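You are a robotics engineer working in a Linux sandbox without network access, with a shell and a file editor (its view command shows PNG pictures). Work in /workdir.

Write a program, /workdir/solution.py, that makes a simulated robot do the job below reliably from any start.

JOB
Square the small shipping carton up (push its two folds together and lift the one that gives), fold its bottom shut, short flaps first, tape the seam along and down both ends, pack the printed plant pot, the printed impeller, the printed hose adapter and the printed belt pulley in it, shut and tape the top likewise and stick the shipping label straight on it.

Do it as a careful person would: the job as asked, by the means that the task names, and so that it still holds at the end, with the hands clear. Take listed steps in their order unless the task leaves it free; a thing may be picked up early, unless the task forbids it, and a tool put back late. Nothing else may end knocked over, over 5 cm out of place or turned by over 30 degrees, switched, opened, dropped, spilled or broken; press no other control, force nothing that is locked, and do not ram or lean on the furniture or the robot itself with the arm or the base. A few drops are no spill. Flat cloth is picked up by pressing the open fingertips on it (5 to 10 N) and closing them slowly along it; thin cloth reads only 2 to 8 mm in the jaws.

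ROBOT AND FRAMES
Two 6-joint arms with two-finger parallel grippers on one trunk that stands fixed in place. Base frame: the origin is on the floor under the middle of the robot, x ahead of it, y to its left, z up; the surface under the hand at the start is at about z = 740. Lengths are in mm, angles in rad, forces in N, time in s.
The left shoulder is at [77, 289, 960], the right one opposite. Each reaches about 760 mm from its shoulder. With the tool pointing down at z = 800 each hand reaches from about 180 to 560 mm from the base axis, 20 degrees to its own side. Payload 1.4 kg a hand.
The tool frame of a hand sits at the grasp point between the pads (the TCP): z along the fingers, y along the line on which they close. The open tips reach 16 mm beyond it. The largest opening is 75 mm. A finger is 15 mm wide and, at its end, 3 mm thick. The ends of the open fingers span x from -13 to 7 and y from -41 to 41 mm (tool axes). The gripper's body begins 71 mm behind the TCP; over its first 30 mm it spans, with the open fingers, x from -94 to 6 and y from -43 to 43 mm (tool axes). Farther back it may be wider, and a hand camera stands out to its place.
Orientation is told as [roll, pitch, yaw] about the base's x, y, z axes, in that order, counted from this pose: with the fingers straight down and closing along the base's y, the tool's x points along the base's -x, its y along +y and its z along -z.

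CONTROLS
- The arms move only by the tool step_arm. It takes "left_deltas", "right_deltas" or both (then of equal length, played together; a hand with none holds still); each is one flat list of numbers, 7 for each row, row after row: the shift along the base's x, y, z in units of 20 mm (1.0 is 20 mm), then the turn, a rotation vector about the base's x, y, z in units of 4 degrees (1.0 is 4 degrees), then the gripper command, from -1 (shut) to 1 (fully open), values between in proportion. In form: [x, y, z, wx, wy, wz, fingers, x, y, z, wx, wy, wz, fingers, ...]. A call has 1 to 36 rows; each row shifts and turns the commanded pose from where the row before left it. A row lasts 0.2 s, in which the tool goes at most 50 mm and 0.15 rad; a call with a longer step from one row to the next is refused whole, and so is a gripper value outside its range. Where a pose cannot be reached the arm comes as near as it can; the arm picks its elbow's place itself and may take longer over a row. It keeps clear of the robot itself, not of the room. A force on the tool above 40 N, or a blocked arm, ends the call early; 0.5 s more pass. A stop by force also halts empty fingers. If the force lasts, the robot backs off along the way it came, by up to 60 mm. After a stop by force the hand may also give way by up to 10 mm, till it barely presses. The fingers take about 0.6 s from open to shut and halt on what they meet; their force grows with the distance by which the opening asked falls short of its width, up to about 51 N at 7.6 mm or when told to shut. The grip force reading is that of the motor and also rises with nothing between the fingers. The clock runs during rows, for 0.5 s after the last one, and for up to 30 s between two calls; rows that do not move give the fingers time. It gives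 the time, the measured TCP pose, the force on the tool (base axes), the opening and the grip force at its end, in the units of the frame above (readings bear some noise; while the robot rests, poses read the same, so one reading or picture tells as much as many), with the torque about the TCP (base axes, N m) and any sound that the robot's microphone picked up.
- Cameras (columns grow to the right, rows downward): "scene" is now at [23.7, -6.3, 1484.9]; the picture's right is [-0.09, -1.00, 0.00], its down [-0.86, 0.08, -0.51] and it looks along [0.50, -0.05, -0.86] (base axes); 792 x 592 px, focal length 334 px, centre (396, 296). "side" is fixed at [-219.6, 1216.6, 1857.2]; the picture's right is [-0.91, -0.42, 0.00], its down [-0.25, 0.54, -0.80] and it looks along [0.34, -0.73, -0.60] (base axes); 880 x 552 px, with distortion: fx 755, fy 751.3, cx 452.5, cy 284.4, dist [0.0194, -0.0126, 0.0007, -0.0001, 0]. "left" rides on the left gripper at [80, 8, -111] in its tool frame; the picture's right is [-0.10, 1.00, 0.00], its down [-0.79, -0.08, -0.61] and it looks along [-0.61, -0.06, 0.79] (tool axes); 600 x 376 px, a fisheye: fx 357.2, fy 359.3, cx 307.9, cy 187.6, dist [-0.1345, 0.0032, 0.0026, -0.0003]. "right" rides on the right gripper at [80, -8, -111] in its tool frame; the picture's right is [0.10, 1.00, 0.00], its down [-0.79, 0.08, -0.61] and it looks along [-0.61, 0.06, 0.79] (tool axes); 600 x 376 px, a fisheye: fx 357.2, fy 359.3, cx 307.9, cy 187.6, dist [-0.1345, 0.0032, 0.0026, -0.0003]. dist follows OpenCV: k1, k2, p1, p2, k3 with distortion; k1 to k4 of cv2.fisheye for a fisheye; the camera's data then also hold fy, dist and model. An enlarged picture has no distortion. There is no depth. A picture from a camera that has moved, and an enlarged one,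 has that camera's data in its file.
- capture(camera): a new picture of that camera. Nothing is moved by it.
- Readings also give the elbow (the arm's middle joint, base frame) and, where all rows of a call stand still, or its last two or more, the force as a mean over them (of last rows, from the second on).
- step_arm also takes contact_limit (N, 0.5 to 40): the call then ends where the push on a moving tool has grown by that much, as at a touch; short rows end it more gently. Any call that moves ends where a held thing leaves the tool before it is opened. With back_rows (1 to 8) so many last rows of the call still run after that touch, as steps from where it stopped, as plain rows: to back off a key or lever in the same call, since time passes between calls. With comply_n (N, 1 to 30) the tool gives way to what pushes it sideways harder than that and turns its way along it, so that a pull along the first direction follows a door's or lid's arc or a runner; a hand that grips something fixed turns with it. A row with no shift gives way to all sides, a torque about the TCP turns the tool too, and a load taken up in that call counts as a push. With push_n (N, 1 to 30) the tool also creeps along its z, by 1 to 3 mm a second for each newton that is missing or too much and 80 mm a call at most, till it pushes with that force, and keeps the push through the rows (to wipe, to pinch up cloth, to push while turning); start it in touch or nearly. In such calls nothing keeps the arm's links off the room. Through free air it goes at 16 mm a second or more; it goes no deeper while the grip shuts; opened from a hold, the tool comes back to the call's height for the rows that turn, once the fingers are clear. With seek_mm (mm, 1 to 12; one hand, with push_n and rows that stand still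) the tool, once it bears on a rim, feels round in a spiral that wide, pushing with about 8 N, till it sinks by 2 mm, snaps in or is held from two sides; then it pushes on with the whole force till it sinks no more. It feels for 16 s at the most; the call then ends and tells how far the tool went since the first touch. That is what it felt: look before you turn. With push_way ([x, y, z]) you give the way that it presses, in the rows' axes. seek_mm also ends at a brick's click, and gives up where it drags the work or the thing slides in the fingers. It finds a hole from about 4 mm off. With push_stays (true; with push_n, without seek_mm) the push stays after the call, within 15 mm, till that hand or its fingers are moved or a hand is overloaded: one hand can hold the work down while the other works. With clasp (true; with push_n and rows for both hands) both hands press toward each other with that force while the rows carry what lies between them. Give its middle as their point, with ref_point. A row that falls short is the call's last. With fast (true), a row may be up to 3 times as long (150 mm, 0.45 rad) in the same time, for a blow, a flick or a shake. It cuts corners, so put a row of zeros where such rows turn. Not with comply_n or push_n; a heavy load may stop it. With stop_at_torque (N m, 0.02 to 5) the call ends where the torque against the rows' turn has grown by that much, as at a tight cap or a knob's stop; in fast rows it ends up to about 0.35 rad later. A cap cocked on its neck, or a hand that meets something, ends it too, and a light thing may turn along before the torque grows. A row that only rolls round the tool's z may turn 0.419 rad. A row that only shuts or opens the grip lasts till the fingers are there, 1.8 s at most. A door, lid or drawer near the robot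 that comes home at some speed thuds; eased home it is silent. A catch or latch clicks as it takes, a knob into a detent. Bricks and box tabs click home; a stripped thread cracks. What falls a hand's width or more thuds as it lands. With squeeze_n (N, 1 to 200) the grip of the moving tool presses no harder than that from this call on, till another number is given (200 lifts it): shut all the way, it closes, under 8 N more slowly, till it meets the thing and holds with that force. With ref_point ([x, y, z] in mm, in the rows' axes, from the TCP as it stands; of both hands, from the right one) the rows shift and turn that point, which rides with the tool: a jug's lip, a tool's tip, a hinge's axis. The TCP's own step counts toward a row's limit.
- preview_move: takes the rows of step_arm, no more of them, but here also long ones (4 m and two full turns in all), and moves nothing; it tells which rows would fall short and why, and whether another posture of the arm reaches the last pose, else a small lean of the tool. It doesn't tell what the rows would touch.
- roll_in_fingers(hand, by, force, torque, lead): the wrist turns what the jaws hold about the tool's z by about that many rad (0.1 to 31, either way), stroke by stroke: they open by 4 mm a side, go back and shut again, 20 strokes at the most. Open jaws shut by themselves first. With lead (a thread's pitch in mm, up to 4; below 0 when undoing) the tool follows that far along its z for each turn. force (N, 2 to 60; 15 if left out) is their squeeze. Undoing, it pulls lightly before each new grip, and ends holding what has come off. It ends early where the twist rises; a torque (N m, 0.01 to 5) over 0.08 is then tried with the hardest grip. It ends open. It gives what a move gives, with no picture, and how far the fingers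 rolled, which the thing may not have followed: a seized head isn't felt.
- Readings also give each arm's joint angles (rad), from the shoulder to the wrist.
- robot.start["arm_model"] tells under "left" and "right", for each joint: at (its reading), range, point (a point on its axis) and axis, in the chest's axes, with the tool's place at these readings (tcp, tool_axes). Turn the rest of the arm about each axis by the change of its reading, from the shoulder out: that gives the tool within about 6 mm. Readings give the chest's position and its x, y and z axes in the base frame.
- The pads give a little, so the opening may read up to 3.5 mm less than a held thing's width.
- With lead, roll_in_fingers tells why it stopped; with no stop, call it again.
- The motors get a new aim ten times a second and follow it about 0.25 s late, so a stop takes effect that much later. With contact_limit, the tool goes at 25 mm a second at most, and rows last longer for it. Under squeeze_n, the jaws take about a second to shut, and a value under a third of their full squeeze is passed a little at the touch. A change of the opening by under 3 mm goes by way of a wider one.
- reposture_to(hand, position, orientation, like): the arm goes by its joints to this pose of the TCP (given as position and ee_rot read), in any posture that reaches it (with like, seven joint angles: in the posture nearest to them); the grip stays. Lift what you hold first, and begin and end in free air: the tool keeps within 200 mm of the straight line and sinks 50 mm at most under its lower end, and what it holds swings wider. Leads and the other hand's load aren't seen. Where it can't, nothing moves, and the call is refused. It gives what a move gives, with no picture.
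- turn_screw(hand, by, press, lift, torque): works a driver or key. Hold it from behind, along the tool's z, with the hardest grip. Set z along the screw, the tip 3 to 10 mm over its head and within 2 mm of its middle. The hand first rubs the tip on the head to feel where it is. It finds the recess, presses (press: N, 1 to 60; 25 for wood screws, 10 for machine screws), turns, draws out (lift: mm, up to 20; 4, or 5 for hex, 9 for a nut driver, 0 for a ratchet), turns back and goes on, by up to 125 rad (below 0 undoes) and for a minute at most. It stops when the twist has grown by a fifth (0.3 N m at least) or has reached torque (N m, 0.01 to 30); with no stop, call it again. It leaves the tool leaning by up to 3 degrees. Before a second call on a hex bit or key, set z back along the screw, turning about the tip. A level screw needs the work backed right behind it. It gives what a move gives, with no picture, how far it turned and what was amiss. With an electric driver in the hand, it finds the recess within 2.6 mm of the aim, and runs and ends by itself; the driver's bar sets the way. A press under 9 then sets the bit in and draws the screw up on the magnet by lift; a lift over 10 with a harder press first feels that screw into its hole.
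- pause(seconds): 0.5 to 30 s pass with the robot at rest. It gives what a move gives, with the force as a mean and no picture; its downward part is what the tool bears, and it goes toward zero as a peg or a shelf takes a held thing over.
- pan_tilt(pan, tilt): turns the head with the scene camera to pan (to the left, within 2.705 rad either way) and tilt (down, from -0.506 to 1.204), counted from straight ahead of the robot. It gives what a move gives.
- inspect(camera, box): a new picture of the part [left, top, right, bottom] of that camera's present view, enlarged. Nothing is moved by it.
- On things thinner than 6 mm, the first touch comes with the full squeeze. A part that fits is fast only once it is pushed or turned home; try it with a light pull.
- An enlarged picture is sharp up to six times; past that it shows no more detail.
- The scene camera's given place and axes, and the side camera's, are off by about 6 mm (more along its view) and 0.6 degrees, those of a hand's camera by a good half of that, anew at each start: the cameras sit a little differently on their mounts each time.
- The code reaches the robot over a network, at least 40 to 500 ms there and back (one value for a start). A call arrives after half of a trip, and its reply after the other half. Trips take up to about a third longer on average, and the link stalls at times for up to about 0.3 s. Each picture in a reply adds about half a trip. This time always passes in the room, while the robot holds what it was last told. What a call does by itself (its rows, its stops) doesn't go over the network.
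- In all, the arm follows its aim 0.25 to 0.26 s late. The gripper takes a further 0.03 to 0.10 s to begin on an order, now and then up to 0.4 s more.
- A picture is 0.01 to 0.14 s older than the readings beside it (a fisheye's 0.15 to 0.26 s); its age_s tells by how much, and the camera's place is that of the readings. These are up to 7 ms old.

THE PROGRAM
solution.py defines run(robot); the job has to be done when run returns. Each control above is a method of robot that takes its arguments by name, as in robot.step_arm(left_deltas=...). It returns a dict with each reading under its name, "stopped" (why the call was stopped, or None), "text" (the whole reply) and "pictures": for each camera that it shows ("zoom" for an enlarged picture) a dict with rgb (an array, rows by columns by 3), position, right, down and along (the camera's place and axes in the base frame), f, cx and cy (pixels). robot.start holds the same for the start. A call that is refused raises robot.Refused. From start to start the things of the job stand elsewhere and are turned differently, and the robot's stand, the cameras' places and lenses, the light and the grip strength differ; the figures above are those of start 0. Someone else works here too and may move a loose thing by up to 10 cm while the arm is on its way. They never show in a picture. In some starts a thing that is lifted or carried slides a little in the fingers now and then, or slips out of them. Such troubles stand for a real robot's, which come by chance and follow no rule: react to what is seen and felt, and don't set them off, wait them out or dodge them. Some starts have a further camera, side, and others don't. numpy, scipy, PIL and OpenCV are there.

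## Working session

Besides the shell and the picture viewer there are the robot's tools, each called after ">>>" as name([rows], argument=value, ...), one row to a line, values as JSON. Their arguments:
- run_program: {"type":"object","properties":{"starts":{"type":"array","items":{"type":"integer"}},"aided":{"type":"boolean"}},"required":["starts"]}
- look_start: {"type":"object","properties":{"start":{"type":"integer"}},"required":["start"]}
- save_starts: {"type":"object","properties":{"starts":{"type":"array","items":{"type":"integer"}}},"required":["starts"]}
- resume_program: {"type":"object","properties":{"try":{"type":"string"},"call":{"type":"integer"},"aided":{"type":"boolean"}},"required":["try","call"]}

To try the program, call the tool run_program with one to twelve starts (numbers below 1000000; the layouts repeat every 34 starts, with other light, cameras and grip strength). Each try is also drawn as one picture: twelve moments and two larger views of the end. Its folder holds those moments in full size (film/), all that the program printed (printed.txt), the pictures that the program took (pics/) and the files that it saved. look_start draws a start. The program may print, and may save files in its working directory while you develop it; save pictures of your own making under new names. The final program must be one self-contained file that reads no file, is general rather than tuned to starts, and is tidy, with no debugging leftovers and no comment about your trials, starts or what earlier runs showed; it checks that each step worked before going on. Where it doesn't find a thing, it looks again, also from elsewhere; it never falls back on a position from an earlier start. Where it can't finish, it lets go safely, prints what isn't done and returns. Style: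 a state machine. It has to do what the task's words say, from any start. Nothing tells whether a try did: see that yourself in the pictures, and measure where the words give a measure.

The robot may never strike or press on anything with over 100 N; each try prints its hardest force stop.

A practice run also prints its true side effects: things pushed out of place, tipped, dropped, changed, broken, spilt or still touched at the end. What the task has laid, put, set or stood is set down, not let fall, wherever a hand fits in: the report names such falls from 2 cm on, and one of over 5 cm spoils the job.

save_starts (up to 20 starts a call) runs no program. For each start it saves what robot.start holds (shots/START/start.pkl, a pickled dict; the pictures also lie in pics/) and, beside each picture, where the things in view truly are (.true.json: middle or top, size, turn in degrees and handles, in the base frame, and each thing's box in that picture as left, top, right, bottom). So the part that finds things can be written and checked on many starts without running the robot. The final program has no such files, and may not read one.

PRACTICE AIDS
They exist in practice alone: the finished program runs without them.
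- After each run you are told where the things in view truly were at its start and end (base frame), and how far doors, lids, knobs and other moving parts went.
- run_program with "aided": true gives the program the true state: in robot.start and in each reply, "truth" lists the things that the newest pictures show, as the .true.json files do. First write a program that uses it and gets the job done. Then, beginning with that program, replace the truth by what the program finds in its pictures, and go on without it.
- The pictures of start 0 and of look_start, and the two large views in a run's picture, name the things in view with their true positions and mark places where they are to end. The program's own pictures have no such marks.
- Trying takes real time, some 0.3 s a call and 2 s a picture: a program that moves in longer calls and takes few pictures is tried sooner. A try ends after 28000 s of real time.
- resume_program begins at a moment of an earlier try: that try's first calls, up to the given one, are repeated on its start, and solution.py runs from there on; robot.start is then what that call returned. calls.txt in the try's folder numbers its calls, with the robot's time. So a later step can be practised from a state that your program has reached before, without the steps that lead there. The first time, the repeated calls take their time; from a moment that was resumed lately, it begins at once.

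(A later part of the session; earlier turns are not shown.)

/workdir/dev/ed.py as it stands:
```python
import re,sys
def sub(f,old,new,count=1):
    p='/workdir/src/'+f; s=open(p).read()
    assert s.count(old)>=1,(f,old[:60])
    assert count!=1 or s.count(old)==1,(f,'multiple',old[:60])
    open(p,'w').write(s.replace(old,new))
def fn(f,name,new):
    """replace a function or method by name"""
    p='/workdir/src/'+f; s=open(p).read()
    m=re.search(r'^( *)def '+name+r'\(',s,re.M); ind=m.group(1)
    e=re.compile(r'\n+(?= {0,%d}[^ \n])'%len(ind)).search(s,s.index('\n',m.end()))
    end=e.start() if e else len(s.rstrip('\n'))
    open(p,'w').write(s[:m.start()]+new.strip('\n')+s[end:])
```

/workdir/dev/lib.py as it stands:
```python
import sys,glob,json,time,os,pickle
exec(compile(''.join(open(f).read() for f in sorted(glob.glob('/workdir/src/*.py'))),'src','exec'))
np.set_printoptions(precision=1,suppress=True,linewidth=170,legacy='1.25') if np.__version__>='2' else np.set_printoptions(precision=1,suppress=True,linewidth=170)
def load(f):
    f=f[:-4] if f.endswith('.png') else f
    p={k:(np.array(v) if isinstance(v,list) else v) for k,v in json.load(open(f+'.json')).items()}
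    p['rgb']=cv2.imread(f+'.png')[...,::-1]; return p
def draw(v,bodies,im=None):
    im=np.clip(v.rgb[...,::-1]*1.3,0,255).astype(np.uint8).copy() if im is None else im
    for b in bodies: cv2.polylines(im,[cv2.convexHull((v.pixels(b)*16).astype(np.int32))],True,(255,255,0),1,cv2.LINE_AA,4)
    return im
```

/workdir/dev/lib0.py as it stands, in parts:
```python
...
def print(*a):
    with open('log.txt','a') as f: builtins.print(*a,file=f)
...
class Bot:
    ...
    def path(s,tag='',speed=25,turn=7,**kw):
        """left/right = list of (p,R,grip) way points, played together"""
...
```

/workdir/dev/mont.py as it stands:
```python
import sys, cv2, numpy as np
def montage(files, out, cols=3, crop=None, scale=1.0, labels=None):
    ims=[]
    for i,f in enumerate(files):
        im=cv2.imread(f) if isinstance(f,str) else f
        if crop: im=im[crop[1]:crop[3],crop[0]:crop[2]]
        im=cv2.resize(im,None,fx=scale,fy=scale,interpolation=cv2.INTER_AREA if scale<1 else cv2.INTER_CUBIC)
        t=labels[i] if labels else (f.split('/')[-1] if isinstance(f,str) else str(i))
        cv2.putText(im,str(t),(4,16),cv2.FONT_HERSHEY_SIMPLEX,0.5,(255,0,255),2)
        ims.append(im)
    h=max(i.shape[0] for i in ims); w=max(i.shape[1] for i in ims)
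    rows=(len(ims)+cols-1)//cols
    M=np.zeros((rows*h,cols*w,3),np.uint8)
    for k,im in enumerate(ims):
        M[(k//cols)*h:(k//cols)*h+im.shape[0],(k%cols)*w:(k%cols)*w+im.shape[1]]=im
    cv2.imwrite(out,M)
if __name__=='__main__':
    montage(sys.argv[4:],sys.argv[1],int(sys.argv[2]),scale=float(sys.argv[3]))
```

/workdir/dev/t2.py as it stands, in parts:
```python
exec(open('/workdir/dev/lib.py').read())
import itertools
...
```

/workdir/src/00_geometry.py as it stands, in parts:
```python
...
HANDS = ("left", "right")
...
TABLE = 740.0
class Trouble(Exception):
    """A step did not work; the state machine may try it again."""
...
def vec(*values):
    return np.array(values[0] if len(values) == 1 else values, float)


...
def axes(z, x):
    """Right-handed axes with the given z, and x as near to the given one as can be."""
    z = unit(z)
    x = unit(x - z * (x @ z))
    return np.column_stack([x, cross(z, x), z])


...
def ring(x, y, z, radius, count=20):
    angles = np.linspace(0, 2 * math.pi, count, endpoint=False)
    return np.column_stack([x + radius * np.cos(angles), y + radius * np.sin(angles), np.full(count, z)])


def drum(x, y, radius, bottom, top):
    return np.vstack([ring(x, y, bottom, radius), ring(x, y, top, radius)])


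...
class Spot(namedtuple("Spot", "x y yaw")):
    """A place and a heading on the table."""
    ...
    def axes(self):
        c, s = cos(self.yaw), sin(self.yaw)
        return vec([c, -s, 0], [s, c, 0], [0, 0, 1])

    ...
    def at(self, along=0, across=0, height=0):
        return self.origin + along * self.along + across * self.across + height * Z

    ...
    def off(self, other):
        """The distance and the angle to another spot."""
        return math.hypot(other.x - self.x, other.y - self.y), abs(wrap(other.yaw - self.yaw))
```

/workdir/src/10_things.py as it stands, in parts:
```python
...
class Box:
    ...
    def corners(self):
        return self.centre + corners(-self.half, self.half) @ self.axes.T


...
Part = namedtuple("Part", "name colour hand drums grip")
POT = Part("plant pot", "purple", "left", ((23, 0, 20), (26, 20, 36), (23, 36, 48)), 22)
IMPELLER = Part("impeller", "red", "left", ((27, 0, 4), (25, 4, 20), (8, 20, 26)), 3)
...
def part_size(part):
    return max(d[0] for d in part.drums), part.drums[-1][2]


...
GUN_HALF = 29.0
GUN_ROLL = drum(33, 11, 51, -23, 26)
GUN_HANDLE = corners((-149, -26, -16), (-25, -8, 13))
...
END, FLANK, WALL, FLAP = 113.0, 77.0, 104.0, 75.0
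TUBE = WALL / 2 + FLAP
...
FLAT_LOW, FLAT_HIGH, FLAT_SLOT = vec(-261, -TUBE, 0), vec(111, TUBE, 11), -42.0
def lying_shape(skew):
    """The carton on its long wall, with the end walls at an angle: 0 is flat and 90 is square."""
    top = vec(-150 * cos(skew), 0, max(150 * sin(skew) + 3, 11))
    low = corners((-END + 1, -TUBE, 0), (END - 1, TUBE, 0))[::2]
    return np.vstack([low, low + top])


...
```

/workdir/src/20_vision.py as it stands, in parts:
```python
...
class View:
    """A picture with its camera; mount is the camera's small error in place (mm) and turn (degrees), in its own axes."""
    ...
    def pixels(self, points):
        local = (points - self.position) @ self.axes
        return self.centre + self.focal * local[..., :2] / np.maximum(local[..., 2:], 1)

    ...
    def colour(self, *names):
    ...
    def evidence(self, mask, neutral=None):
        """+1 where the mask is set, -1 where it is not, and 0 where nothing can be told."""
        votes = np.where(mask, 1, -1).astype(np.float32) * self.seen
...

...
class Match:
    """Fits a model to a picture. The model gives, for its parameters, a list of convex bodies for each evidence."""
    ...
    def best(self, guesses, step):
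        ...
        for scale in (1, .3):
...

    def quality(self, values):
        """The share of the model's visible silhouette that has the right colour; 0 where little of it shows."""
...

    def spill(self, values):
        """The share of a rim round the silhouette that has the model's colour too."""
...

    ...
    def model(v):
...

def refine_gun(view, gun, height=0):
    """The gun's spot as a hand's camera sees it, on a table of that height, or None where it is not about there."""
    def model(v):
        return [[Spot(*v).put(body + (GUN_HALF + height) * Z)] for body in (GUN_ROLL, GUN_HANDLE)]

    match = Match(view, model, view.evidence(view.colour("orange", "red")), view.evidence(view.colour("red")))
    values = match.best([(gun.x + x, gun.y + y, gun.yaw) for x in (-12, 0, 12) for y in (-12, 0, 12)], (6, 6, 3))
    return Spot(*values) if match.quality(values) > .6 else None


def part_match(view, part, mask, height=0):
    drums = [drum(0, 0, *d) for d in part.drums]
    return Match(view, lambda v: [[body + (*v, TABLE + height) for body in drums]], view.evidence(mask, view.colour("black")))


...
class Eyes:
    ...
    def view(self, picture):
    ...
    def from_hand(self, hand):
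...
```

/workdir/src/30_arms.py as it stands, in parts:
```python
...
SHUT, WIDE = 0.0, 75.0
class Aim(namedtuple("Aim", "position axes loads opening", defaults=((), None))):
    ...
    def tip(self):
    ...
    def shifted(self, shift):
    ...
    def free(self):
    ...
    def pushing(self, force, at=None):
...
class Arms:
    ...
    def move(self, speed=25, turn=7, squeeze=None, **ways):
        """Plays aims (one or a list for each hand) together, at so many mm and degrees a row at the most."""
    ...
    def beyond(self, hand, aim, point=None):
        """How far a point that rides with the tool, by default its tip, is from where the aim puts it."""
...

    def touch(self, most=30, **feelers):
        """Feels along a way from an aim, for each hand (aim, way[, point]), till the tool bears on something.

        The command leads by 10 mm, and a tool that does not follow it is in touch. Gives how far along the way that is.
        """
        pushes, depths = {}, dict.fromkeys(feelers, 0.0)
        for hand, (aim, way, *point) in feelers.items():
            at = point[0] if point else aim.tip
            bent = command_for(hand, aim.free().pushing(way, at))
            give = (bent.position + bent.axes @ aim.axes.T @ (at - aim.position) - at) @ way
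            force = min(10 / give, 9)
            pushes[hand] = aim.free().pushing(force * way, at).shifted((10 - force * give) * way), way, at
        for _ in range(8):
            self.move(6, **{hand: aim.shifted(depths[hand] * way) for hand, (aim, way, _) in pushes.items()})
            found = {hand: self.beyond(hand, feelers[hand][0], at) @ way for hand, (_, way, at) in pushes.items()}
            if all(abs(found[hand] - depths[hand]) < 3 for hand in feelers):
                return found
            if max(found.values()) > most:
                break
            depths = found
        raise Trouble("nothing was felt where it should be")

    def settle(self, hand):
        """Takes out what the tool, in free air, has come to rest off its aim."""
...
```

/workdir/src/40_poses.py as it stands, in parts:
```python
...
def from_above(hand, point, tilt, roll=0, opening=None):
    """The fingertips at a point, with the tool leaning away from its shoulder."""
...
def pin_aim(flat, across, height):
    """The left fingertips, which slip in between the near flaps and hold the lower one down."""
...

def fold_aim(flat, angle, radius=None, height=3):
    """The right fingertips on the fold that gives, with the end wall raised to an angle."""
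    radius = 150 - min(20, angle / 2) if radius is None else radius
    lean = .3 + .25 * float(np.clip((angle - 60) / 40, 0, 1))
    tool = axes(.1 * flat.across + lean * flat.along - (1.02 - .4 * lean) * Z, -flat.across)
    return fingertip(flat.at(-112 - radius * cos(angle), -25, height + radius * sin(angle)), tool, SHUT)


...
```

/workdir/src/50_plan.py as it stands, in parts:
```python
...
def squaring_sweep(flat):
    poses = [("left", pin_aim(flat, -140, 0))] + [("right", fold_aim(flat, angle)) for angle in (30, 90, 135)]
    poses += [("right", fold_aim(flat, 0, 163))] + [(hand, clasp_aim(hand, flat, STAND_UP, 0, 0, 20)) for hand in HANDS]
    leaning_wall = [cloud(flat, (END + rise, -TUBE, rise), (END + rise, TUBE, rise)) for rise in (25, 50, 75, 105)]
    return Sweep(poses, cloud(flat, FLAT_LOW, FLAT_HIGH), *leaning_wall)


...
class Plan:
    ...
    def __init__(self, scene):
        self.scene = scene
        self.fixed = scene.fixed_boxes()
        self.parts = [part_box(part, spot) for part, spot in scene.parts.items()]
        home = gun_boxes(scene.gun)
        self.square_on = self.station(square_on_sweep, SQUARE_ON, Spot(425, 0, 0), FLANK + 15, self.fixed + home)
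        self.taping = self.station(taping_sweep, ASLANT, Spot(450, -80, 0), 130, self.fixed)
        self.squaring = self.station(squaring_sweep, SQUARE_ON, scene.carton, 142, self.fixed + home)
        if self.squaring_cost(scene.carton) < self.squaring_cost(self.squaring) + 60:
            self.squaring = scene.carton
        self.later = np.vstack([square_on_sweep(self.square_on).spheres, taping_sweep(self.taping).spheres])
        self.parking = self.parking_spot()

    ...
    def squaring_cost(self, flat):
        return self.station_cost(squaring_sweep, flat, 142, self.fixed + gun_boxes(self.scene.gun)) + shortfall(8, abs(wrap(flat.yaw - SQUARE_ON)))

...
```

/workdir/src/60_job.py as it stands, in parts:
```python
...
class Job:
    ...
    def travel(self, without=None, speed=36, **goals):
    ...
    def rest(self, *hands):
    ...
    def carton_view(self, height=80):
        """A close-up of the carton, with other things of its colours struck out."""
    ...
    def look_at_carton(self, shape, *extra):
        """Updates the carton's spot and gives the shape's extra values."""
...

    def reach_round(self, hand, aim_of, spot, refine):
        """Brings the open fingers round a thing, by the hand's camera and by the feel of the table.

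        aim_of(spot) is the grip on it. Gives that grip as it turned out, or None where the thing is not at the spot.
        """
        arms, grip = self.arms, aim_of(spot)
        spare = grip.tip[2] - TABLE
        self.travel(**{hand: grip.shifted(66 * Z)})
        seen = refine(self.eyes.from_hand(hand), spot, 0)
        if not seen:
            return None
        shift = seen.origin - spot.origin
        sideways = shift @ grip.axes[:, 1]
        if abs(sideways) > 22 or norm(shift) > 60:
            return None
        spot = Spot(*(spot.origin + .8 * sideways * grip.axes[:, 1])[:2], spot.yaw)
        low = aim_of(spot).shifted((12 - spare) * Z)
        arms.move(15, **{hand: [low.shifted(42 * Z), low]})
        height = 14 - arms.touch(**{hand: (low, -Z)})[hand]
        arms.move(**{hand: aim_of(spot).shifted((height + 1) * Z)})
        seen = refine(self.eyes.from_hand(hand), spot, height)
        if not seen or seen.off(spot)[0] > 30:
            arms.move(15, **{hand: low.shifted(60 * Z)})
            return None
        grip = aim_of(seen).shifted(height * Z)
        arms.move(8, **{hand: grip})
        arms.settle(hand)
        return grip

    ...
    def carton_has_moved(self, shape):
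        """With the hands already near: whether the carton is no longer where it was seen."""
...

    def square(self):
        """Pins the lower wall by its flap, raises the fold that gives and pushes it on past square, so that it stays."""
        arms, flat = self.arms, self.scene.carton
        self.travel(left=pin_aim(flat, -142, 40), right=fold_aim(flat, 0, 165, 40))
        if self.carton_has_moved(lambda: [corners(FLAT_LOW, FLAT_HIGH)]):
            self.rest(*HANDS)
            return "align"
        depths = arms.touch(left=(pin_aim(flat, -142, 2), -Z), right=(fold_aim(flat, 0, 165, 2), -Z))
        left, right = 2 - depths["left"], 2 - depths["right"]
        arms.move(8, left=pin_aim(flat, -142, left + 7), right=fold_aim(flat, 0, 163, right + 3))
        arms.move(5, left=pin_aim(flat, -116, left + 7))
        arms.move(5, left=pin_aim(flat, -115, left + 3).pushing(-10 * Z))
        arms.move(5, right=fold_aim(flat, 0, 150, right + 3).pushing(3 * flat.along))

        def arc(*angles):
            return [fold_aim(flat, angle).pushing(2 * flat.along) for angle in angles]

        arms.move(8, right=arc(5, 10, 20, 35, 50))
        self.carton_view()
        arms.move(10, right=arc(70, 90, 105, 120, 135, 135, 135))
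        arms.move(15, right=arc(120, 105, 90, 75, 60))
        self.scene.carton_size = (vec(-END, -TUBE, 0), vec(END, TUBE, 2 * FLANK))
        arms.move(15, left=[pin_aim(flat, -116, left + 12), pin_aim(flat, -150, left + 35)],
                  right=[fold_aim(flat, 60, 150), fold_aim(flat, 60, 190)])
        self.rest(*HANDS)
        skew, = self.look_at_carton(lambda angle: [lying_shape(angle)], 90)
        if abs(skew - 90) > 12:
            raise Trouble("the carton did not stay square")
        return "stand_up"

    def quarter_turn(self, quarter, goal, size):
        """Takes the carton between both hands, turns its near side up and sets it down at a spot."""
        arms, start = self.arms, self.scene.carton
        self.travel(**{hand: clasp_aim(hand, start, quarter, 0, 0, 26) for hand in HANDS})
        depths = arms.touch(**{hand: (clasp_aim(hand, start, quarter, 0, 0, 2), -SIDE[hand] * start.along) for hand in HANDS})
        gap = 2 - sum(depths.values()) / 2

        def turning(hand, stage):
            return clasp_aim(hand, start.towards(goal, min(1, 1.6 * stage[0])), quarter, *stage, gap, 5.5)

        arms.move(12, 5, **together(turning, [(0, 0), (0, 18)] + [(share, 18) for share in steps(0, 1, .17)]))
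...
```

```bash
cd /workdir; for s in 0 22 13; do echo "=== $s"; tail -n +7 runs/042_start$s/log.txt | grep -v '^  File\|^    \s*[~^a-z]' | cut -c1-200; done
```

```text
=== 0
plan 438,0,90 400,0,90 446,-80,135 371,-495,-130 bench 247,392,0 board 626,-41,5 mount [ 0.7 -2.  -8.5  0.2  0.   0.4]
== make_room call 8
#9 13s reach_roun:120 tra |l 394,205,815 e4,0,6 F-6,2,1 w75.0
   > refine_part #10 impeller 409,210,0 from 388,205,0 | 436,233,753 y151.0 t0
#11 15s reach_roun:130 rea |l 393,211,754 e1,-1,2 F-1,0,3 w75.0
#12 16s reach_roun:131 tou |l 383,215,744 e-9,2,-8 F-5,0,2 w75.0
#13 17s reach_roun:131 tou |l 383,214,741 e-9,2,-2 F-3,0,6 w75.0
#14 18s reach_roun:132 rea |l 386,214,744 e-6,1,-3 F-2,0,-2 w75.0
   > refine_part #15 impeller None from 390,213,0 | 451,242,753 y151.0 t0
#16 20s reach_roun:135 rea |l 390,214,809 e-2,2,-3 F0,-1,-5 w75.0
#17 24s pick:151 tra |l 392,301,1217 e-2,1,-3 F1,-1,1 w75.0
#19 28s reach_roun:120 tra |l 457,243,813 e0,0,4 F1,-2,3 w75.0
   > refine_part #20 impeller 457,241,0 from 448,240,0 | 451,242,753 y151.0 t0
#21 30s reach_roun:130 rea |l 459,241,754 e1,0,2 F1,0,4 w75.0
#22 31s reach_roun:131 tou |l 452,244,748 e-6,2,-4 F1,-1,3 w75.0
#23 32s reach_roun:131 tou |l 452,242,747 e-6,1,-1 F-5,2,8 w74.8
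#24 33s reach_roun:132 rea |l 453,244,749 e-5,2,-5 F1,1,-2 w75.0
   > refine_part #25 impeller 444,240,0 from 449,238,0 | 451,242,753 y151.0 t0
#26 34s reach_roun:138 rea |l 453,244,750 e0,1,-2 F5,-2,-4 w75.0
#27 35s reach_roun:139 set |l 453,243,752 e0,1,-2 F1,0,-2 w75.0
#28 37s pick:155 fin |l 452,244,752 e-1,1,-2 F3,-1,-1 w51.8
#29 39s pick:156 pic |l 451,244,819 e-2,0,-4 F0,0,-2 w51.8
#30 41s make_room:106 tra |l 409,230,801 e-1,0,-2 F3,-2,1 w51.8
#31 42s set_down:166 set |l 412,230,753 e2,0,4 F0,-2,5 w51.8
#32 44s set_down:167 tou |l 411,230,753 e1,0,4 F2,-2,4 w51.8
#33 44s set_down:167 tou |l 411,230,753 e1,0,0 F0,-1,2 w51.8
#34 45s set_down:168 set |l 411,230,754 e1,0,0 F0,-1,-7 w51.8
#35 46s set_down:170 fin |l 411,229,754 e1,-1,-1 F0,0,-1 w67.8
#36 48s make_room:109 mak |l 407,231,815 e-3,1,-3 F0,0,-3 w67.8
#37 51s reach_roun:120 tra |r 303,-301,813 e1,0,1 F5,-1,0 w74.2
   > refine_part #38 hose adapter 290,-303,0 from 299,-301,0 | 301,-304,759 y-127.0 t0
#39 53s reach_roun:130 rea |r 302,-302,755 e0,0,3 F-4,2,2 w74.2
#40 55s reach_roun:131 tou |r 290,-302,744 e-12,1,-6 F-3,-1,1 w74.2
#41 56s reach_roun:131 tou |r 291,-302,739 e-11,0,-3 F-2,2,5 w74.2
#42 57s reach_roun:131 tou |r 291,-302,739 e-11,0,2 F-4,1,13 w74.0
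#43 57s reach_roun:132 rea |r 298,-301,748 e-3,1,0 F0,0,-4 w74.2
   > refine_part #44 hose adapter 295,-303,0 from 299,-303,0 | 301,-304,759 y-127.0 t0
#45 59s reach_roun:138 rea |r 298,-302,747 e1,1,1 F1,1,1 w74.2
#46 61s pick:155 fin |r 297,-302,748 e0,1,1 F-1,0,0 w49.0
#47 62s pick:156 pic |r 296,-303,816 e-2,1,-1 F4,0,-2 w49.0
#48 64s make_room:106 tra |r 294,-327,808 e3,2,2 F-3,1,2 w49.0
#49 65s set_down:166 set |r 291,-328,753 e0,0,1 F1,1,2 w49.0
#50 67s set_down:167 tou |r 285,-328,748 e-6,0,-2 F-4,2,5 w49.0
#51 67s set_down:167 tou |r 286,-328,748 e-6,0,2 F-4,2,13 w49.0
#52 68s set_down:168 set |r 287,-328,748 e-4,1,-1 F1,0,0 w49.0
#53 69s set_down:170 fin |r 290,-329,749 e-2,0,0 F-1,0,0 w65.0
#54 71s make_room:109 mak |r 291,-329,819 e0,-1,-2 F0,0,-3 w65.0
#55 74s make_room:110 tra |l 397,298,1221 e3,-2,1 F1,-2,3 w67.8 |r 395,-303,1219 e1,-3,-1 F-1,0,-5 w65.0
== align call 55
   > find_flat #56 407,-20,108 | 407,-21,742 y-72.0 t0
#57 79s align:184 tra |l 386,47,786 e0,1,1 F2,-2,1 w0.0 |r 465,-202,786 e-1,-1,1 F-2,-1,0 w0.0
   > fit_carton #58 408,-21,108 [] q0.98 | C 407,-21,742 y-72.0 t0 in 364,-34,818 bb=0 bt=0 bw=178 fb=0 ft=0 lb=0 lt=0 lw=2
#59 81s align:188 tou |l 378,53,751 e-7,6,-1 F0,0,5 w0.0 |r 457,-203,750 e-8,-2,-2 F-8,-2,4 w0.0
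#60 84s align:194 ali |l 439,77,752 e1,7,1 F1,-2,3 w0.0 |r 434,-193,750 e-4,-3,1 F-3,-4,5 w0.0
#61 86s align:195 ali |l 435,73,786 e-3,3,-4 F-2,1,0 w0.0 |r 436,-192,789 e-2,-2,-1 F4,1,-2 w0.0
#62 90s align:196 tra |l 394,297,1220 e0,-3,1 F0,0,-2 w0.0 |r 398,-300,1216 e4,0,-4 F0,1,-1 w0.0
   > find_flat #63 439,-7,92 | 438,-5,742 y-89.0 t0
== square call 63
#64 95s square:210 tra |l 298,-35,782 e0,-2,2 F2,-2,2 w0.0 |r 425,-284,784 e0,1,4 F-1,1,0 w0.0
   > fit_carton #65 433,-4,93 [] q0.97 | C 438,-5,742 y-89.0 t0 in 393,-7,818 bb=0 bt=0 bw=178 fb=0 ft=0 lb=0 lt=0 lw=2
#66 97s square:214 tou |l 292,-27,743 e-6,5,1 F0,-2,5 w0.0 |r 423,-287,739 e-2,-2,-3 F-6,1,3 w0.0
#67 99s square:216 squ |l 295,-29,749 e-3,4,-2 F0,0,-2 w0.0 |r 425,-284,741 e0,-1,-1 F4,-1,-2 w0.0
#68 101s square:217 squ |l 319,-28,751 e-5,3,1 F-1,1,1 w0.0
#69 103s square:218 squ |l 316,-28,745 e-9,4,-2 F-1,1,11 w0.0
#70 105s square:219 squ |r 423,-266,743 e-1,4,1 F-1,-4,0 w0.0
#71 110s square:224 squ |r 421,-198,842 e-1,5,-1 F1,-1,-2 w0.0
   > view #72 C 451,1,742 y-90.0 t0 in 406,0,818 bb=0 bt=0 bw=177 fb=0 ft=0 lb=0 lt=0 lw=2
#73 115s square:226 squ |r 414,-20,841 e-1,8,6 F-2,0,1 w0.0
#74 119s square:227 squ |r 421,-172,860 e-1,13,5 F1,0,2 w0.0
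#75 121s square:229 squ |l 291,-31,775 e1,2,-3 F2,-4,-2 w0.0 |r 422,-214,905 e-1,0,-3 F0,0,-1 w0.0
#76 126s square:231 tra |l 395,301,1217 e1,1,-3 F0,-1,-2 w0.0 |r 395,-298,1219 e1,2,-1 F0,0,1 w0.0
   > fit_carton #77 452,-4,90 [-20.2] q0.98 | C 451,0,742 y-90.0 t0 in 406,0,819 
== EXC Traceback (most recent call last):
    Job.step=lstep; job.run(); _log('== end',job.state)
<run_path>.Trouble: the carton did not stay square

=== 22
plan 490,40,90 438,0,90 484,-60,135 383,-372,-92 bench 347,442,0 board 787,-16,2 mount [-1.6 -1.3  1.5 -0.2 -0.2  0.2]
== make_room call 8
#9 14s reach_roun:120 tra |r 482,-289,815 e1,-1,3 F5,0,-1 w74.9
   > refine_part #10 hose adapter 485,-289,0 from 479,-287,0 | 480,-288,759 y-179.0 t0
#11 16s reach_roun:130 rea |r 483,-288,755 e1,-1,3 F0,0,1 w74.9
#12 18s reach_roun:131 tou |r 476,-288,744 e-6,-1,-8 F-2,0,0 w74.9
#13 19s reach_roun:131 tou |r 476,-287,742 e-6,0,-2 F3,-1,2 w74.9
#14 20s reach_roun:132 rea |r 478,-288,746 e-3,-1,-5 F8,0,-4 w74.9
   > refine_part #15 hose adapter 480,-287,0 from 479,-286,0 | 480,-288,759 y-179.0 t0
#16 21s reach_roun:138 rea |r 479,-288,746 e-3,0,-4 F1,0,-2 w74.9
#17 22s reach_roun:139 set |r 484,-288,751 e0,0,-3 F-1,0,0 w74.9
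#18 25s pick:155 fin |r 484,-288,752 e0,0,-1 F-1,1,0 w49.0
#19 27s pick:156 pic |r 480,-289,815 e-2,0,-5 F-1,0,-5 w49.0
#20 31s make_room:106 tra |r 530,-449,807 e2,-1,1 F-9,3,1 w49.0
#21 33s set_down:166 set |r 529,-449,756 e1,-1,4 F-2,0,1 w49.0
#22 34s set_down:167 tou |r 528,-449,753 e0,-2,1 F4,-1,3 w49.0
#23 35s set_down:168 set |r 527,-449,753 e-1,-1,-1 F-12,5,1 w49.0
#24 36s set_down:170 fin |r 528,-448,754 e0,-1,0 F-2,1,0 w65.0
#25 37s make_room:109 mak |r 526,-447,816 e-2,1,-5 F1,0,-2 w65.0
#26 42s reach_roun:120 tra |l 603,281,830 e0,-1,2 F-2,1,2 w74.5
   > refine_part #27 plant pot 586,285,0 from 594,283,0 | 586,282,764 y-90.0 t0
#28 44s reach_roun:130 rea |l 604,283,756 e2,-2,4 F0,0,1 w74.5
#29 45s reach_roun:131 tou |l 596,284,747 e-7,-1,-5 F-1,-1,1 w74.5
#30 46s reach_roun:131 tou |l 595,283,741 e-8,-1,-6 F-6,-1,3 w74.5
#31 48s reach_roun:131 tou |l 595,283,739 e-7,-1,-2 F0,-1,3 w74.5
#32 49s reach_roun:132 rea |l 601,284,757 e-2,0,-6 F-1,-1,-1 w74.5
   > refine_part #33 plant pot 587,285,0 from 594,285,0 | 586,282,764 y-90.0 t0
#34 50s reach_roun:138 rea |l 596,284,761 e0,-1,-2 F6,-1,-2 w74.5
#35 52s pick:155 fin |l 595,284,760 e-1,-1,-2 F-1,0,-1 w51.3
#36 54s pick:156 pic |l 591,285,826 e-4,0,-6 F-1,-1,-4 w51.3
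#37 56s make_room:106 tra |l 537,365,816 e-1,-3,-6 F5,1,-1 w51.3
#38 58s set_down:166 set |l 538,367,769 e0,0,1 F6,1,-2 w51.3
#39 59s set_down:167 tou |l 529,366,761 e-9,-1,-7 F2,1,-1 w51.3
#40 60s set_down:167 tou |l 533,367,759 e-5,-1,-2 F-2,0,5 w51.3
#41 61s set_down:168 set |l 536,367,761 e-2,0,1 F0,-1,0 w51.3
#42 62s set_down:170 fin |l 536,367,760 e-2,0,0 F-2,0,1 w67.3
#43 64s make_room:109 mak |l 539,367,832 e1,-1,-5 F-1,0,-1 w67.3
#44 69s make_room:110 tra |l 396,300,1218 e2,0,-2 F0,1,-1 w67.3 |r 393,-301,1218 e-1,-1,-2 F1,-1,3 w65.0
== align call 44
   > find_flat #45 460,40,116 | 461,41,742 y-66.0 t0
#46 73s align:184 tra |l 432,104,787 e2,1,2 F-3,3,1 w0.0 |r 543,-132,785 e0,-1,0 F-6,-2,1 w0.0
   > fit_carton #47 463,42,115 [] q0.97 | C 461,41,742 y-66.0 t0 in 421,23,818 bb=0 bt=0 bw=178 fb=0 ft=0 lb=0 lt=0 lw=2
#48 76s align:188 tou |l 425,105,752 e-5,2,0 F-2,2,4 w0.0 |r 540,-134,758 e-3,-3,6 F-7,-2,8 w0.0
#49 77s align:188 tou |l 425,106,752 e-5,2,0 F-2,1,3 w0.0 |r 540,-133,759 e-3,-2,1 F0,0,4 w0.0
#50 81s align:194 ali |l 500,111,752 e10,1,0 F-4,2,3 w0.0 |r 486,-153,754 e-4,-3,-4 F-3,-3,6 w0.0
#51 83s align:195 ali |l 491,111,785 e1,1,-5 F0,0,-2 w0.0 |r 490,-152,787 e0,-2,-3 F4,1,-4 w0.0
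#52 87s align:196 tra |l 396,300,1219 e2,0,-1 F0,-2,-2 w0.0 |r 396,-298,1221 e2,2,1 F2,0,5 w0.0
   > find_flat #53 501,32,89 | 499,34,742 y-92.0 t0
== square call 53
#54 92s square:210 tra |l 360,13,783 e1,0,3 F-2,4,3 w0.0 |r 474,-242,781 e1,2,1 F-2,0,0 w0.0
   > fit_carton #55 496,35,90 [] q0.95 | C 499,34,742 y-92.0 t0 in 455,36,818 bb=0 bt=0 bw=178 fb=0 ft=0 lb=0 lt=0 lw=2
#56 95s square:214 tou |l 351,20,734 e-7,6,-8 F0,0,2 w0.0 |r 471,-246,741 e-2,-2,-1 F3,1,3 w0.0
#57 97s square:214 tou |l 351,21,725 e-8,7,-9 F-1,1,2 w0.0 |r 471,-246,741 e-2,-1,0 F-3,0,3 w0.0
#58 98s square:214 tou |l 351,20,718 e-7,7,-8 F0,0,1 w0.0 |r 471,-246,741 e-2,-1,0 F-2,0,3 w0.0
#59 99s square:214 tou |l 351,22,709 e-8,8,-8 F0,0,1 w0.0 |r 471,-246,741 e-2,-1,0 F-2,0,5 w0.0
== EXC ll last):
    Job.step=lstep; job.run(); _log('== end',job.state)
<run_path>.Trouble: nothing was felt where it should be

=== 13
plan 454,-40,90 408,0,90 446,-80,135 473,-519,-122 bench 297,342,0 board 728,-98,1 mount [-1.1 -0.8  2.3 -0.2  0.4  0.4]
== make_room call 8
#9 17s reach_roun:120 tra |l 650,-32,804 e-4,4,-5 F-6,3,0 w74.9
   > refine_part #10 impeller 731,-113,0 from 644,-31,0 | 641,-32,753 y-125.0 t0
#11 24s pick:151 tra |l 394,301,1221 e0,1,1 F1,-1,-1 w74.9
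#13 30s reach_roun:120 tra |l 656,-34,811 e2,2,2 F9,-5,-1 w74.9
   > refine_part #14 impeller 774,-146,0 from 644,-31,0 | 641,-32,753 y-125.0 t0
#15 36s pick:151 tra |l 395,299,1220 e1,-1,0 F1,0,3 w74.9
#17 42s reach_roun:120 tra |l 647,-34,810 e0,2,1 F-11,7,0 w74.9
   > refine_part #18 impeller 685,-78,0 from 637,-30,0 | 641,-32,753 y-125.0 t0
#19 48s pick:151 tra |l 393,298,1221 e-1,-2,1 F2,0,6 w74.9
== EXC Traceback (most recent call last):
    Job.step=lstep; job.run(); _log('== end',job.state)
<run_path>.Trouble: the impeller was not under the hand
```

```bash
cd /workdir; ls runs/042_start0/pics/*zoom.png runs/042_start22/pics/*zoom.png | tr '\n' ' '; python3 dev/mont.py view/a.png 4 0.55 $(ls runs/042_start0/pics/*zoom.png | sed -n '3,6p') $(ls runs/042_start22/pics/*zoom.png | sed -n '4,6p') $(ls runs/042_start13/pics/*zoom.png | sed -n '3p')
```

```text
runs/042_start0/pics/007_zoom.png runs/042_start0/pics/008_zoom.png runs/042_start0/pics/011_zoom.png runs/042_start0/pics/017_zoom.png runs/042_start0/pics/023_zoom.png runs/042_start0/pics/029_zoom.png runs/042_start0/pics/045_zoom.png runs/042_start0/pics/052_zoom.png runs/042_start0/pics/069_zoom.png runs/042_start0/pics/078_zoom.png runs/042_start0/pics/088_zoom.png runs/042_start0/pics/095_zoom.png runs/042_start22/pics/007_zoom.png runs/042_start22/pics/008_zoom.png runs/042_start22/pics/011_zoom.png runs/042_start22/pics/017_zoom.png runs/042_start22/pics/032_zoom.png runs/042_start22/pics/039_zoom.png runs/042_start22/pics/056_zoom.png runs/042_start22/pics/066_zoom.png 
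```

View /workdir/view/a.png

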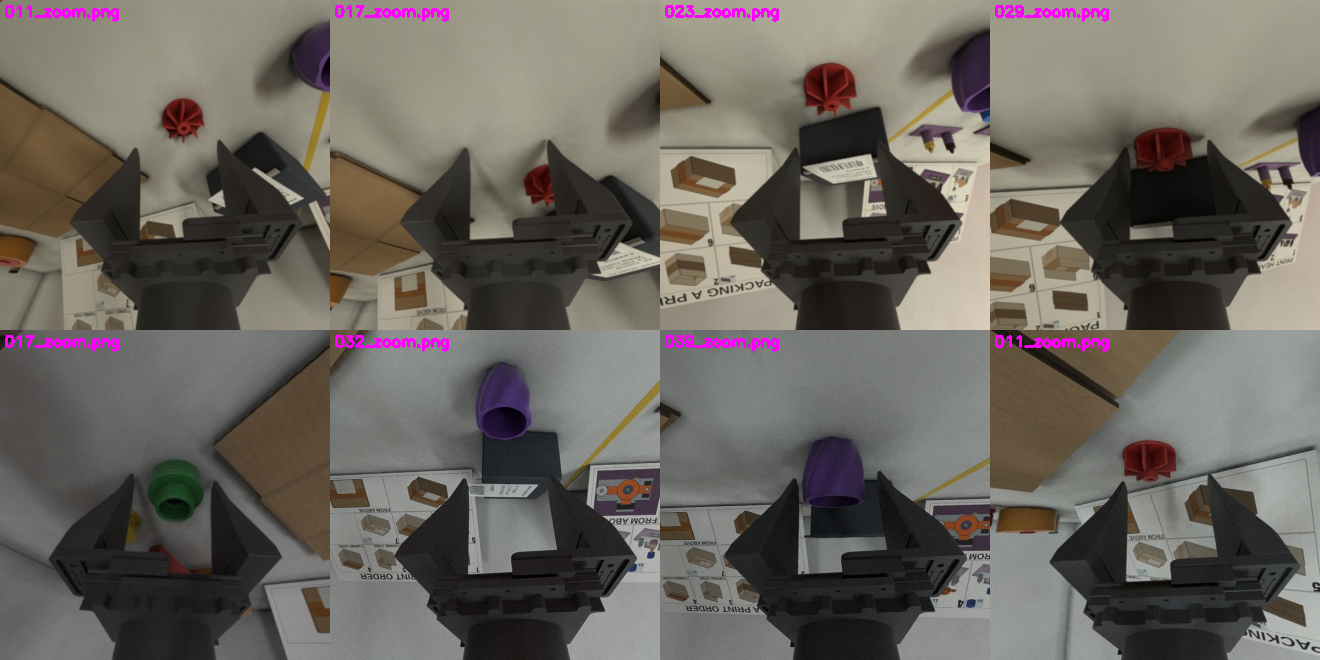

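```bash
cd /workdir; cat > dev/t1.py <<'E'
exec(open('dev/lib.py').read())
from mont import montage
ims=[]
def hv(f):
    p=load(f); v=View(p)
    c=v.rgb[::4,::4].reshape(-1,3); pl=c[(c.min(1)>.72*c.max(1))&(c.max(1)>70)]; v.white=np.median(pl,0); return v
f=lambda a:[np.vstack([ring(0,0,0,a[0]),ring(0,0,a[1],a[2]),ring(0,0,a[3],26),ring(0,0,48,a[4])])]
for n in (32,39):
    v=hv(f'runs/042_start22/pics/0{n}_zoom')
    m=Match(v,lambda w:[[b+(w[0],w[1],TABLE+w[2]) for b in f(w[3:])]],v.evidence(v.colour('purple'),v.colour('black')))
    val=(587,285,0,17,15,23,32,23)
    for k in range(4): val=m.best([val],(4,4,4,2,2,2,2,2))
    print(val,m.quality(val),m.spill(val))
    im=draw(v,m.model(val)[0]); u=v.pixels(vec(*val[:2],764+val[2])).astype(int)
    ims+=[im[max(0,u[1]-90):u[1]+90,u[0]-90:u[0]+90]]
montage(ims,'view/a.png',4,scale=2)
E
python3 dev/t1.py
```

```text
[583.4 285.5  -2.3  18.8  15.8  23.3  33.1  23.3] 0.9583963018935017 0.002170138888888889
[586.7 284.8  -4.3  18.7  15.4  23.9  37.5  21.3] 0.9734986627765622 0.004616132167152575
```

View /workdir/view/a.png

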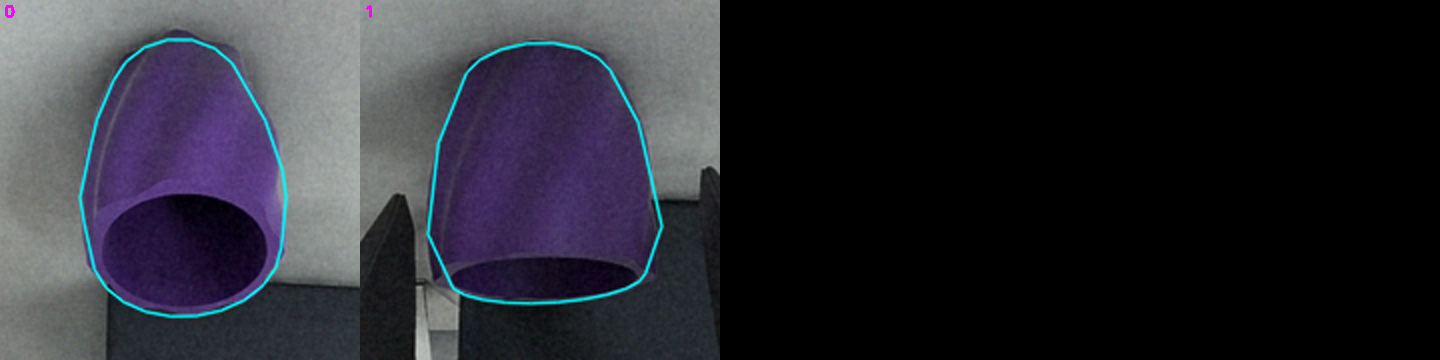

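```bash
cd /workdir; cat > /tmp/e.py <<'E'
import sys; sys.path.insert(0,'/workdir/dev')
from ed import *
sub('10_things.py','((23, 0, 20), (26, 20, 36), (23, 36, 48))','((20.5, 0, 8), (23, 8, 17), (25.5, 17, 40), (24, 40, 48))')
fn('20_vision.py','part_match','''
def part_match(view, part, mask):
    """A part's model: its place, and optionally how high it seems to stand."""
    drums = [drum(0, 0, *d) for d in part.drums]
    return Match(view, lambda v: [[body + (v[0], v[1], TABLE + sum(v[2:])) for body in drums]], view.evidence(mask, view.colour("black")))
''')
fn('20_vision.py','refine_part','''
def refine_part(view, part, spot, height=None):
    """A part's spot as a hand's camera sees it, or None where it is not about there.

    How far off it is follows from its size and from the table's height, which may have been felt.
    """
    match = part_match(view, part, view.colour(part.colour))
    values = match.best([(spot.x + x, spot.y + y, z) for x in range(-30, 31, 15) for y in range(-30, 31, 15) for z in (-8, 8, 24)], (6, 6, 6))
    if match.quality(values) < .85 or match.spill(values) > .15:
        return None
    ray = values + (TABLE + part_size(part)[1] / 2) * Z - view.position
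    height, doubt = (0, 9) if height is None else (height, 4)
    stretch = ray[2] * (height - values[2]) / (ray[2] ** 2 + (doubt / .035) ** 2)
    return Spot(*(values + stretch * ray)[:2], 0)
''')
sub('20_vision.py','def refine_gun(view, gun, height=0):','def refine_gun(view, gun, height=None):')
sub('20_vision.py','(GUN_HALF + height) * Z)] for body in (GUN_ROLL, GUN_HANDLE)]','(GUN_HALF + (height or 0)) * Z)] for body in (GUN_ROLL, GUN_HANDLE)]')
fn('30_arms.py','touch','''
    def touch(self, most=30, **feelers):
        """Feels along a way from an aim, for each hand (aim, way[, point]), till the tool bears on something.

        The command leads by 10 mm, and a tool that does not follow it is in touch. Gives how far along the way that is.
        """
        depths = dict.fromkeys(feelers, 0.0)
        for _ in range(8):
            self.move(6, **{hand: aim.free().shifted((depths[hand] + 10) * way) for hand, (aim, way, *_) in feelers.items()})
            found = {hand: self.beyond(hand, aim, *point) @ way for hand, (aim, way, *point) in feelers.items()}
            if all(abs(found[hand] - depths[hand]) < 2.5 for hand in feelers):
                return found
            if max(found.values()) > most:
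                break
            depths = found
        raise Trouble("nothing was felt where it should be")
''')
fn('60_job.py','reach_round','''
    def reach_round(self, hand, aim_of, spot, refine):
        """Brings the open fingers round a thing, by the hand's camera and by the feel of the table.

        aim_of(spot) is the grip on it. Gives that grip as it turned out, or None where the thing is not at the spot.
        """
        arms, grip = self.arms, aim_of(spot)
        spare = grip.tip[2] - TABLE
        self.travel(**{hand: grip.shifted(66 * Z)})
        seen = refine(self.eyes.from_hand(hand), spot, None)
        if not seen or seen.off(spot)[0] > 19:
            return None
        spot = Spot(*(spot.origin + .6 * (seen.origin - spot.origin - arms.beyond(hand, arms.aim[hand])))[:2], spot.yaw)
        low = aim_of(spot).shifted((8 - spare) * Z)
        arms.move(15, **{hand: [low.shifted(46 * Z), low]})
        height = 8 - arms.touch(**{hand: (low, -Z)})[hand] - 7 * abs(grip.axes[2, 0])
        arms.move(**{hand: aim_of(spot).shifted((height + 5) * Z)})
        seen = refine(self.eyes.from_hand(hand), spot, height)
        if not seen or seen.off(spot)[0] > 25:
            arms.move(15, **{hand: low.shifted(60 * Z)})
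            return None
        grip = aim_of(seen).shifted((height + 3) * Z)
        arms.move(8, **{hand: grip})
        arms.settle(hand)
        return grip
''')
sub('40_poses.py','''def fold_aim(''','''def hold_aim(flat, height):
    """The right fingertips on the far flaps, opposite the left ones."""
    return from_above("right", flat.at(-10, 92, height), 30, 0, SHUT)


def fold_aim(''')
sub('50_plan.py','''poses += [("right", fold_aim(flat, 0, 163))] +''','''poses += [("right", fold_aim(flat, 0, 163)), ("right", hold_aim(flat, 5))] +''')
fn('60_job.py','square','''
    def square(self):
        """Pins the lower wall by its flap, raises the fold that gives and pushes it on past square, so that it stays."""
        arms, flat = self.arms, self.scene.carton
        self.travel(left=pin_aim(flat, -108, 45), right=hold_aim(flat, 45))
        if self.carton_has_moved(lambda: [corners(FLAT_LOW, FLAT_HIGH)]):
            self.rest(*HANDS)
            return "align"
        depths = arms.touch(left=(pin_aim(flat, -108, 9), -Z), right=(hold_aim(flat, 9), -Z))
        layers, right = 9 - depths["left"], 9 - depths["right"]
        arms.move(8, left=[pin_aim(flat, -108, layers + 14), pin_aim(flat, -146, layers + 12)], right=[hold_aim(flat, right).pushing(-8 * Z)] * 2)
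        for height in (0, 2, 4):
            arms.move(6, left=pin_aim(flat, -144, layers + height))
            error = arms.beyond("left", arms.aim["left"])[2]
            arms.move(5, left=pin_aim(flat, -106, layers + height - error))
            self.carton_view()
            if arms.beyond("left", arms.aim["left"]) @ flat.across > -9:
                break
        depth = arms.touch(left=(pin_aim(flat, -108, layers), -Z))["left"]
        arms.move(5, left=pin_aim(flat, -108, layers - depth).pushing(-10 * Z))
        arms.move(right=[hold_aim(flat, 40), fold_aim(flat, 0, 170, 40)])
        right = 3 - arms.touch(right=(fold_aim(flat, 0, 166, 3), -Z))["right"]
        arms.move(8, right=fold_aim(flat, 0, 163, right + 3))
        arms.move(5, right=fold_aim(flat, 0, 150, right + 3).pushing(3 * flat.along))

        def arc(*angles):
            return [fold_aim(flat, angle).pushing(2 * flat.along) for angle in angles]

        arms.move(8, right=arc(5, 10, 20, 35, 50))
        self.carton_view()
        arms.move(10, right=arc(70, 90, 105, 120, 135, 135, 135))
        arms.move(15, right=arc(120, 105, 90, 75, 60))
        self.scene.carton_size = (vec(-END, -TUBE, 0), vec(END, TUBE, 2 * FLANK))
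        arms.move(15, left=[pin_aim(flat, -110, layers + 6), pin_aim(flat, -150, layers + 30)],
                  right=[fold_aim(flat, 60, 150), fold_aim(flat, 60, 190)])
        self.rest(*HANDS)
        skew, = self.look_at_carton(lambda angle: [lying_shape(angle)], 90)
        if abs(skew - 90) > 12:
            raise Trouble("the carton did not stay square")
        return "stand_up"
''')
sub('50_plan.py','scene.carton, 142,','scene.carton, 135,')
sub('50_plan.py','flat, 142,','flat, 135,')
E
python3 /tmp/e.py; cat > lg <<'E'
#!/bin/bash
# lg run_number [start] [from pattern]
for d in /workdir/runs/$1_*${2}; do echo "=== $d"; grep -v '^  File\|^    \s*[~^a-zJ]' $d/log.txt | sed -n "/${3:-.}/,\$p" | cut -c1-190; done
E
./mk fetch_gun
```

```text
00:09:53
```

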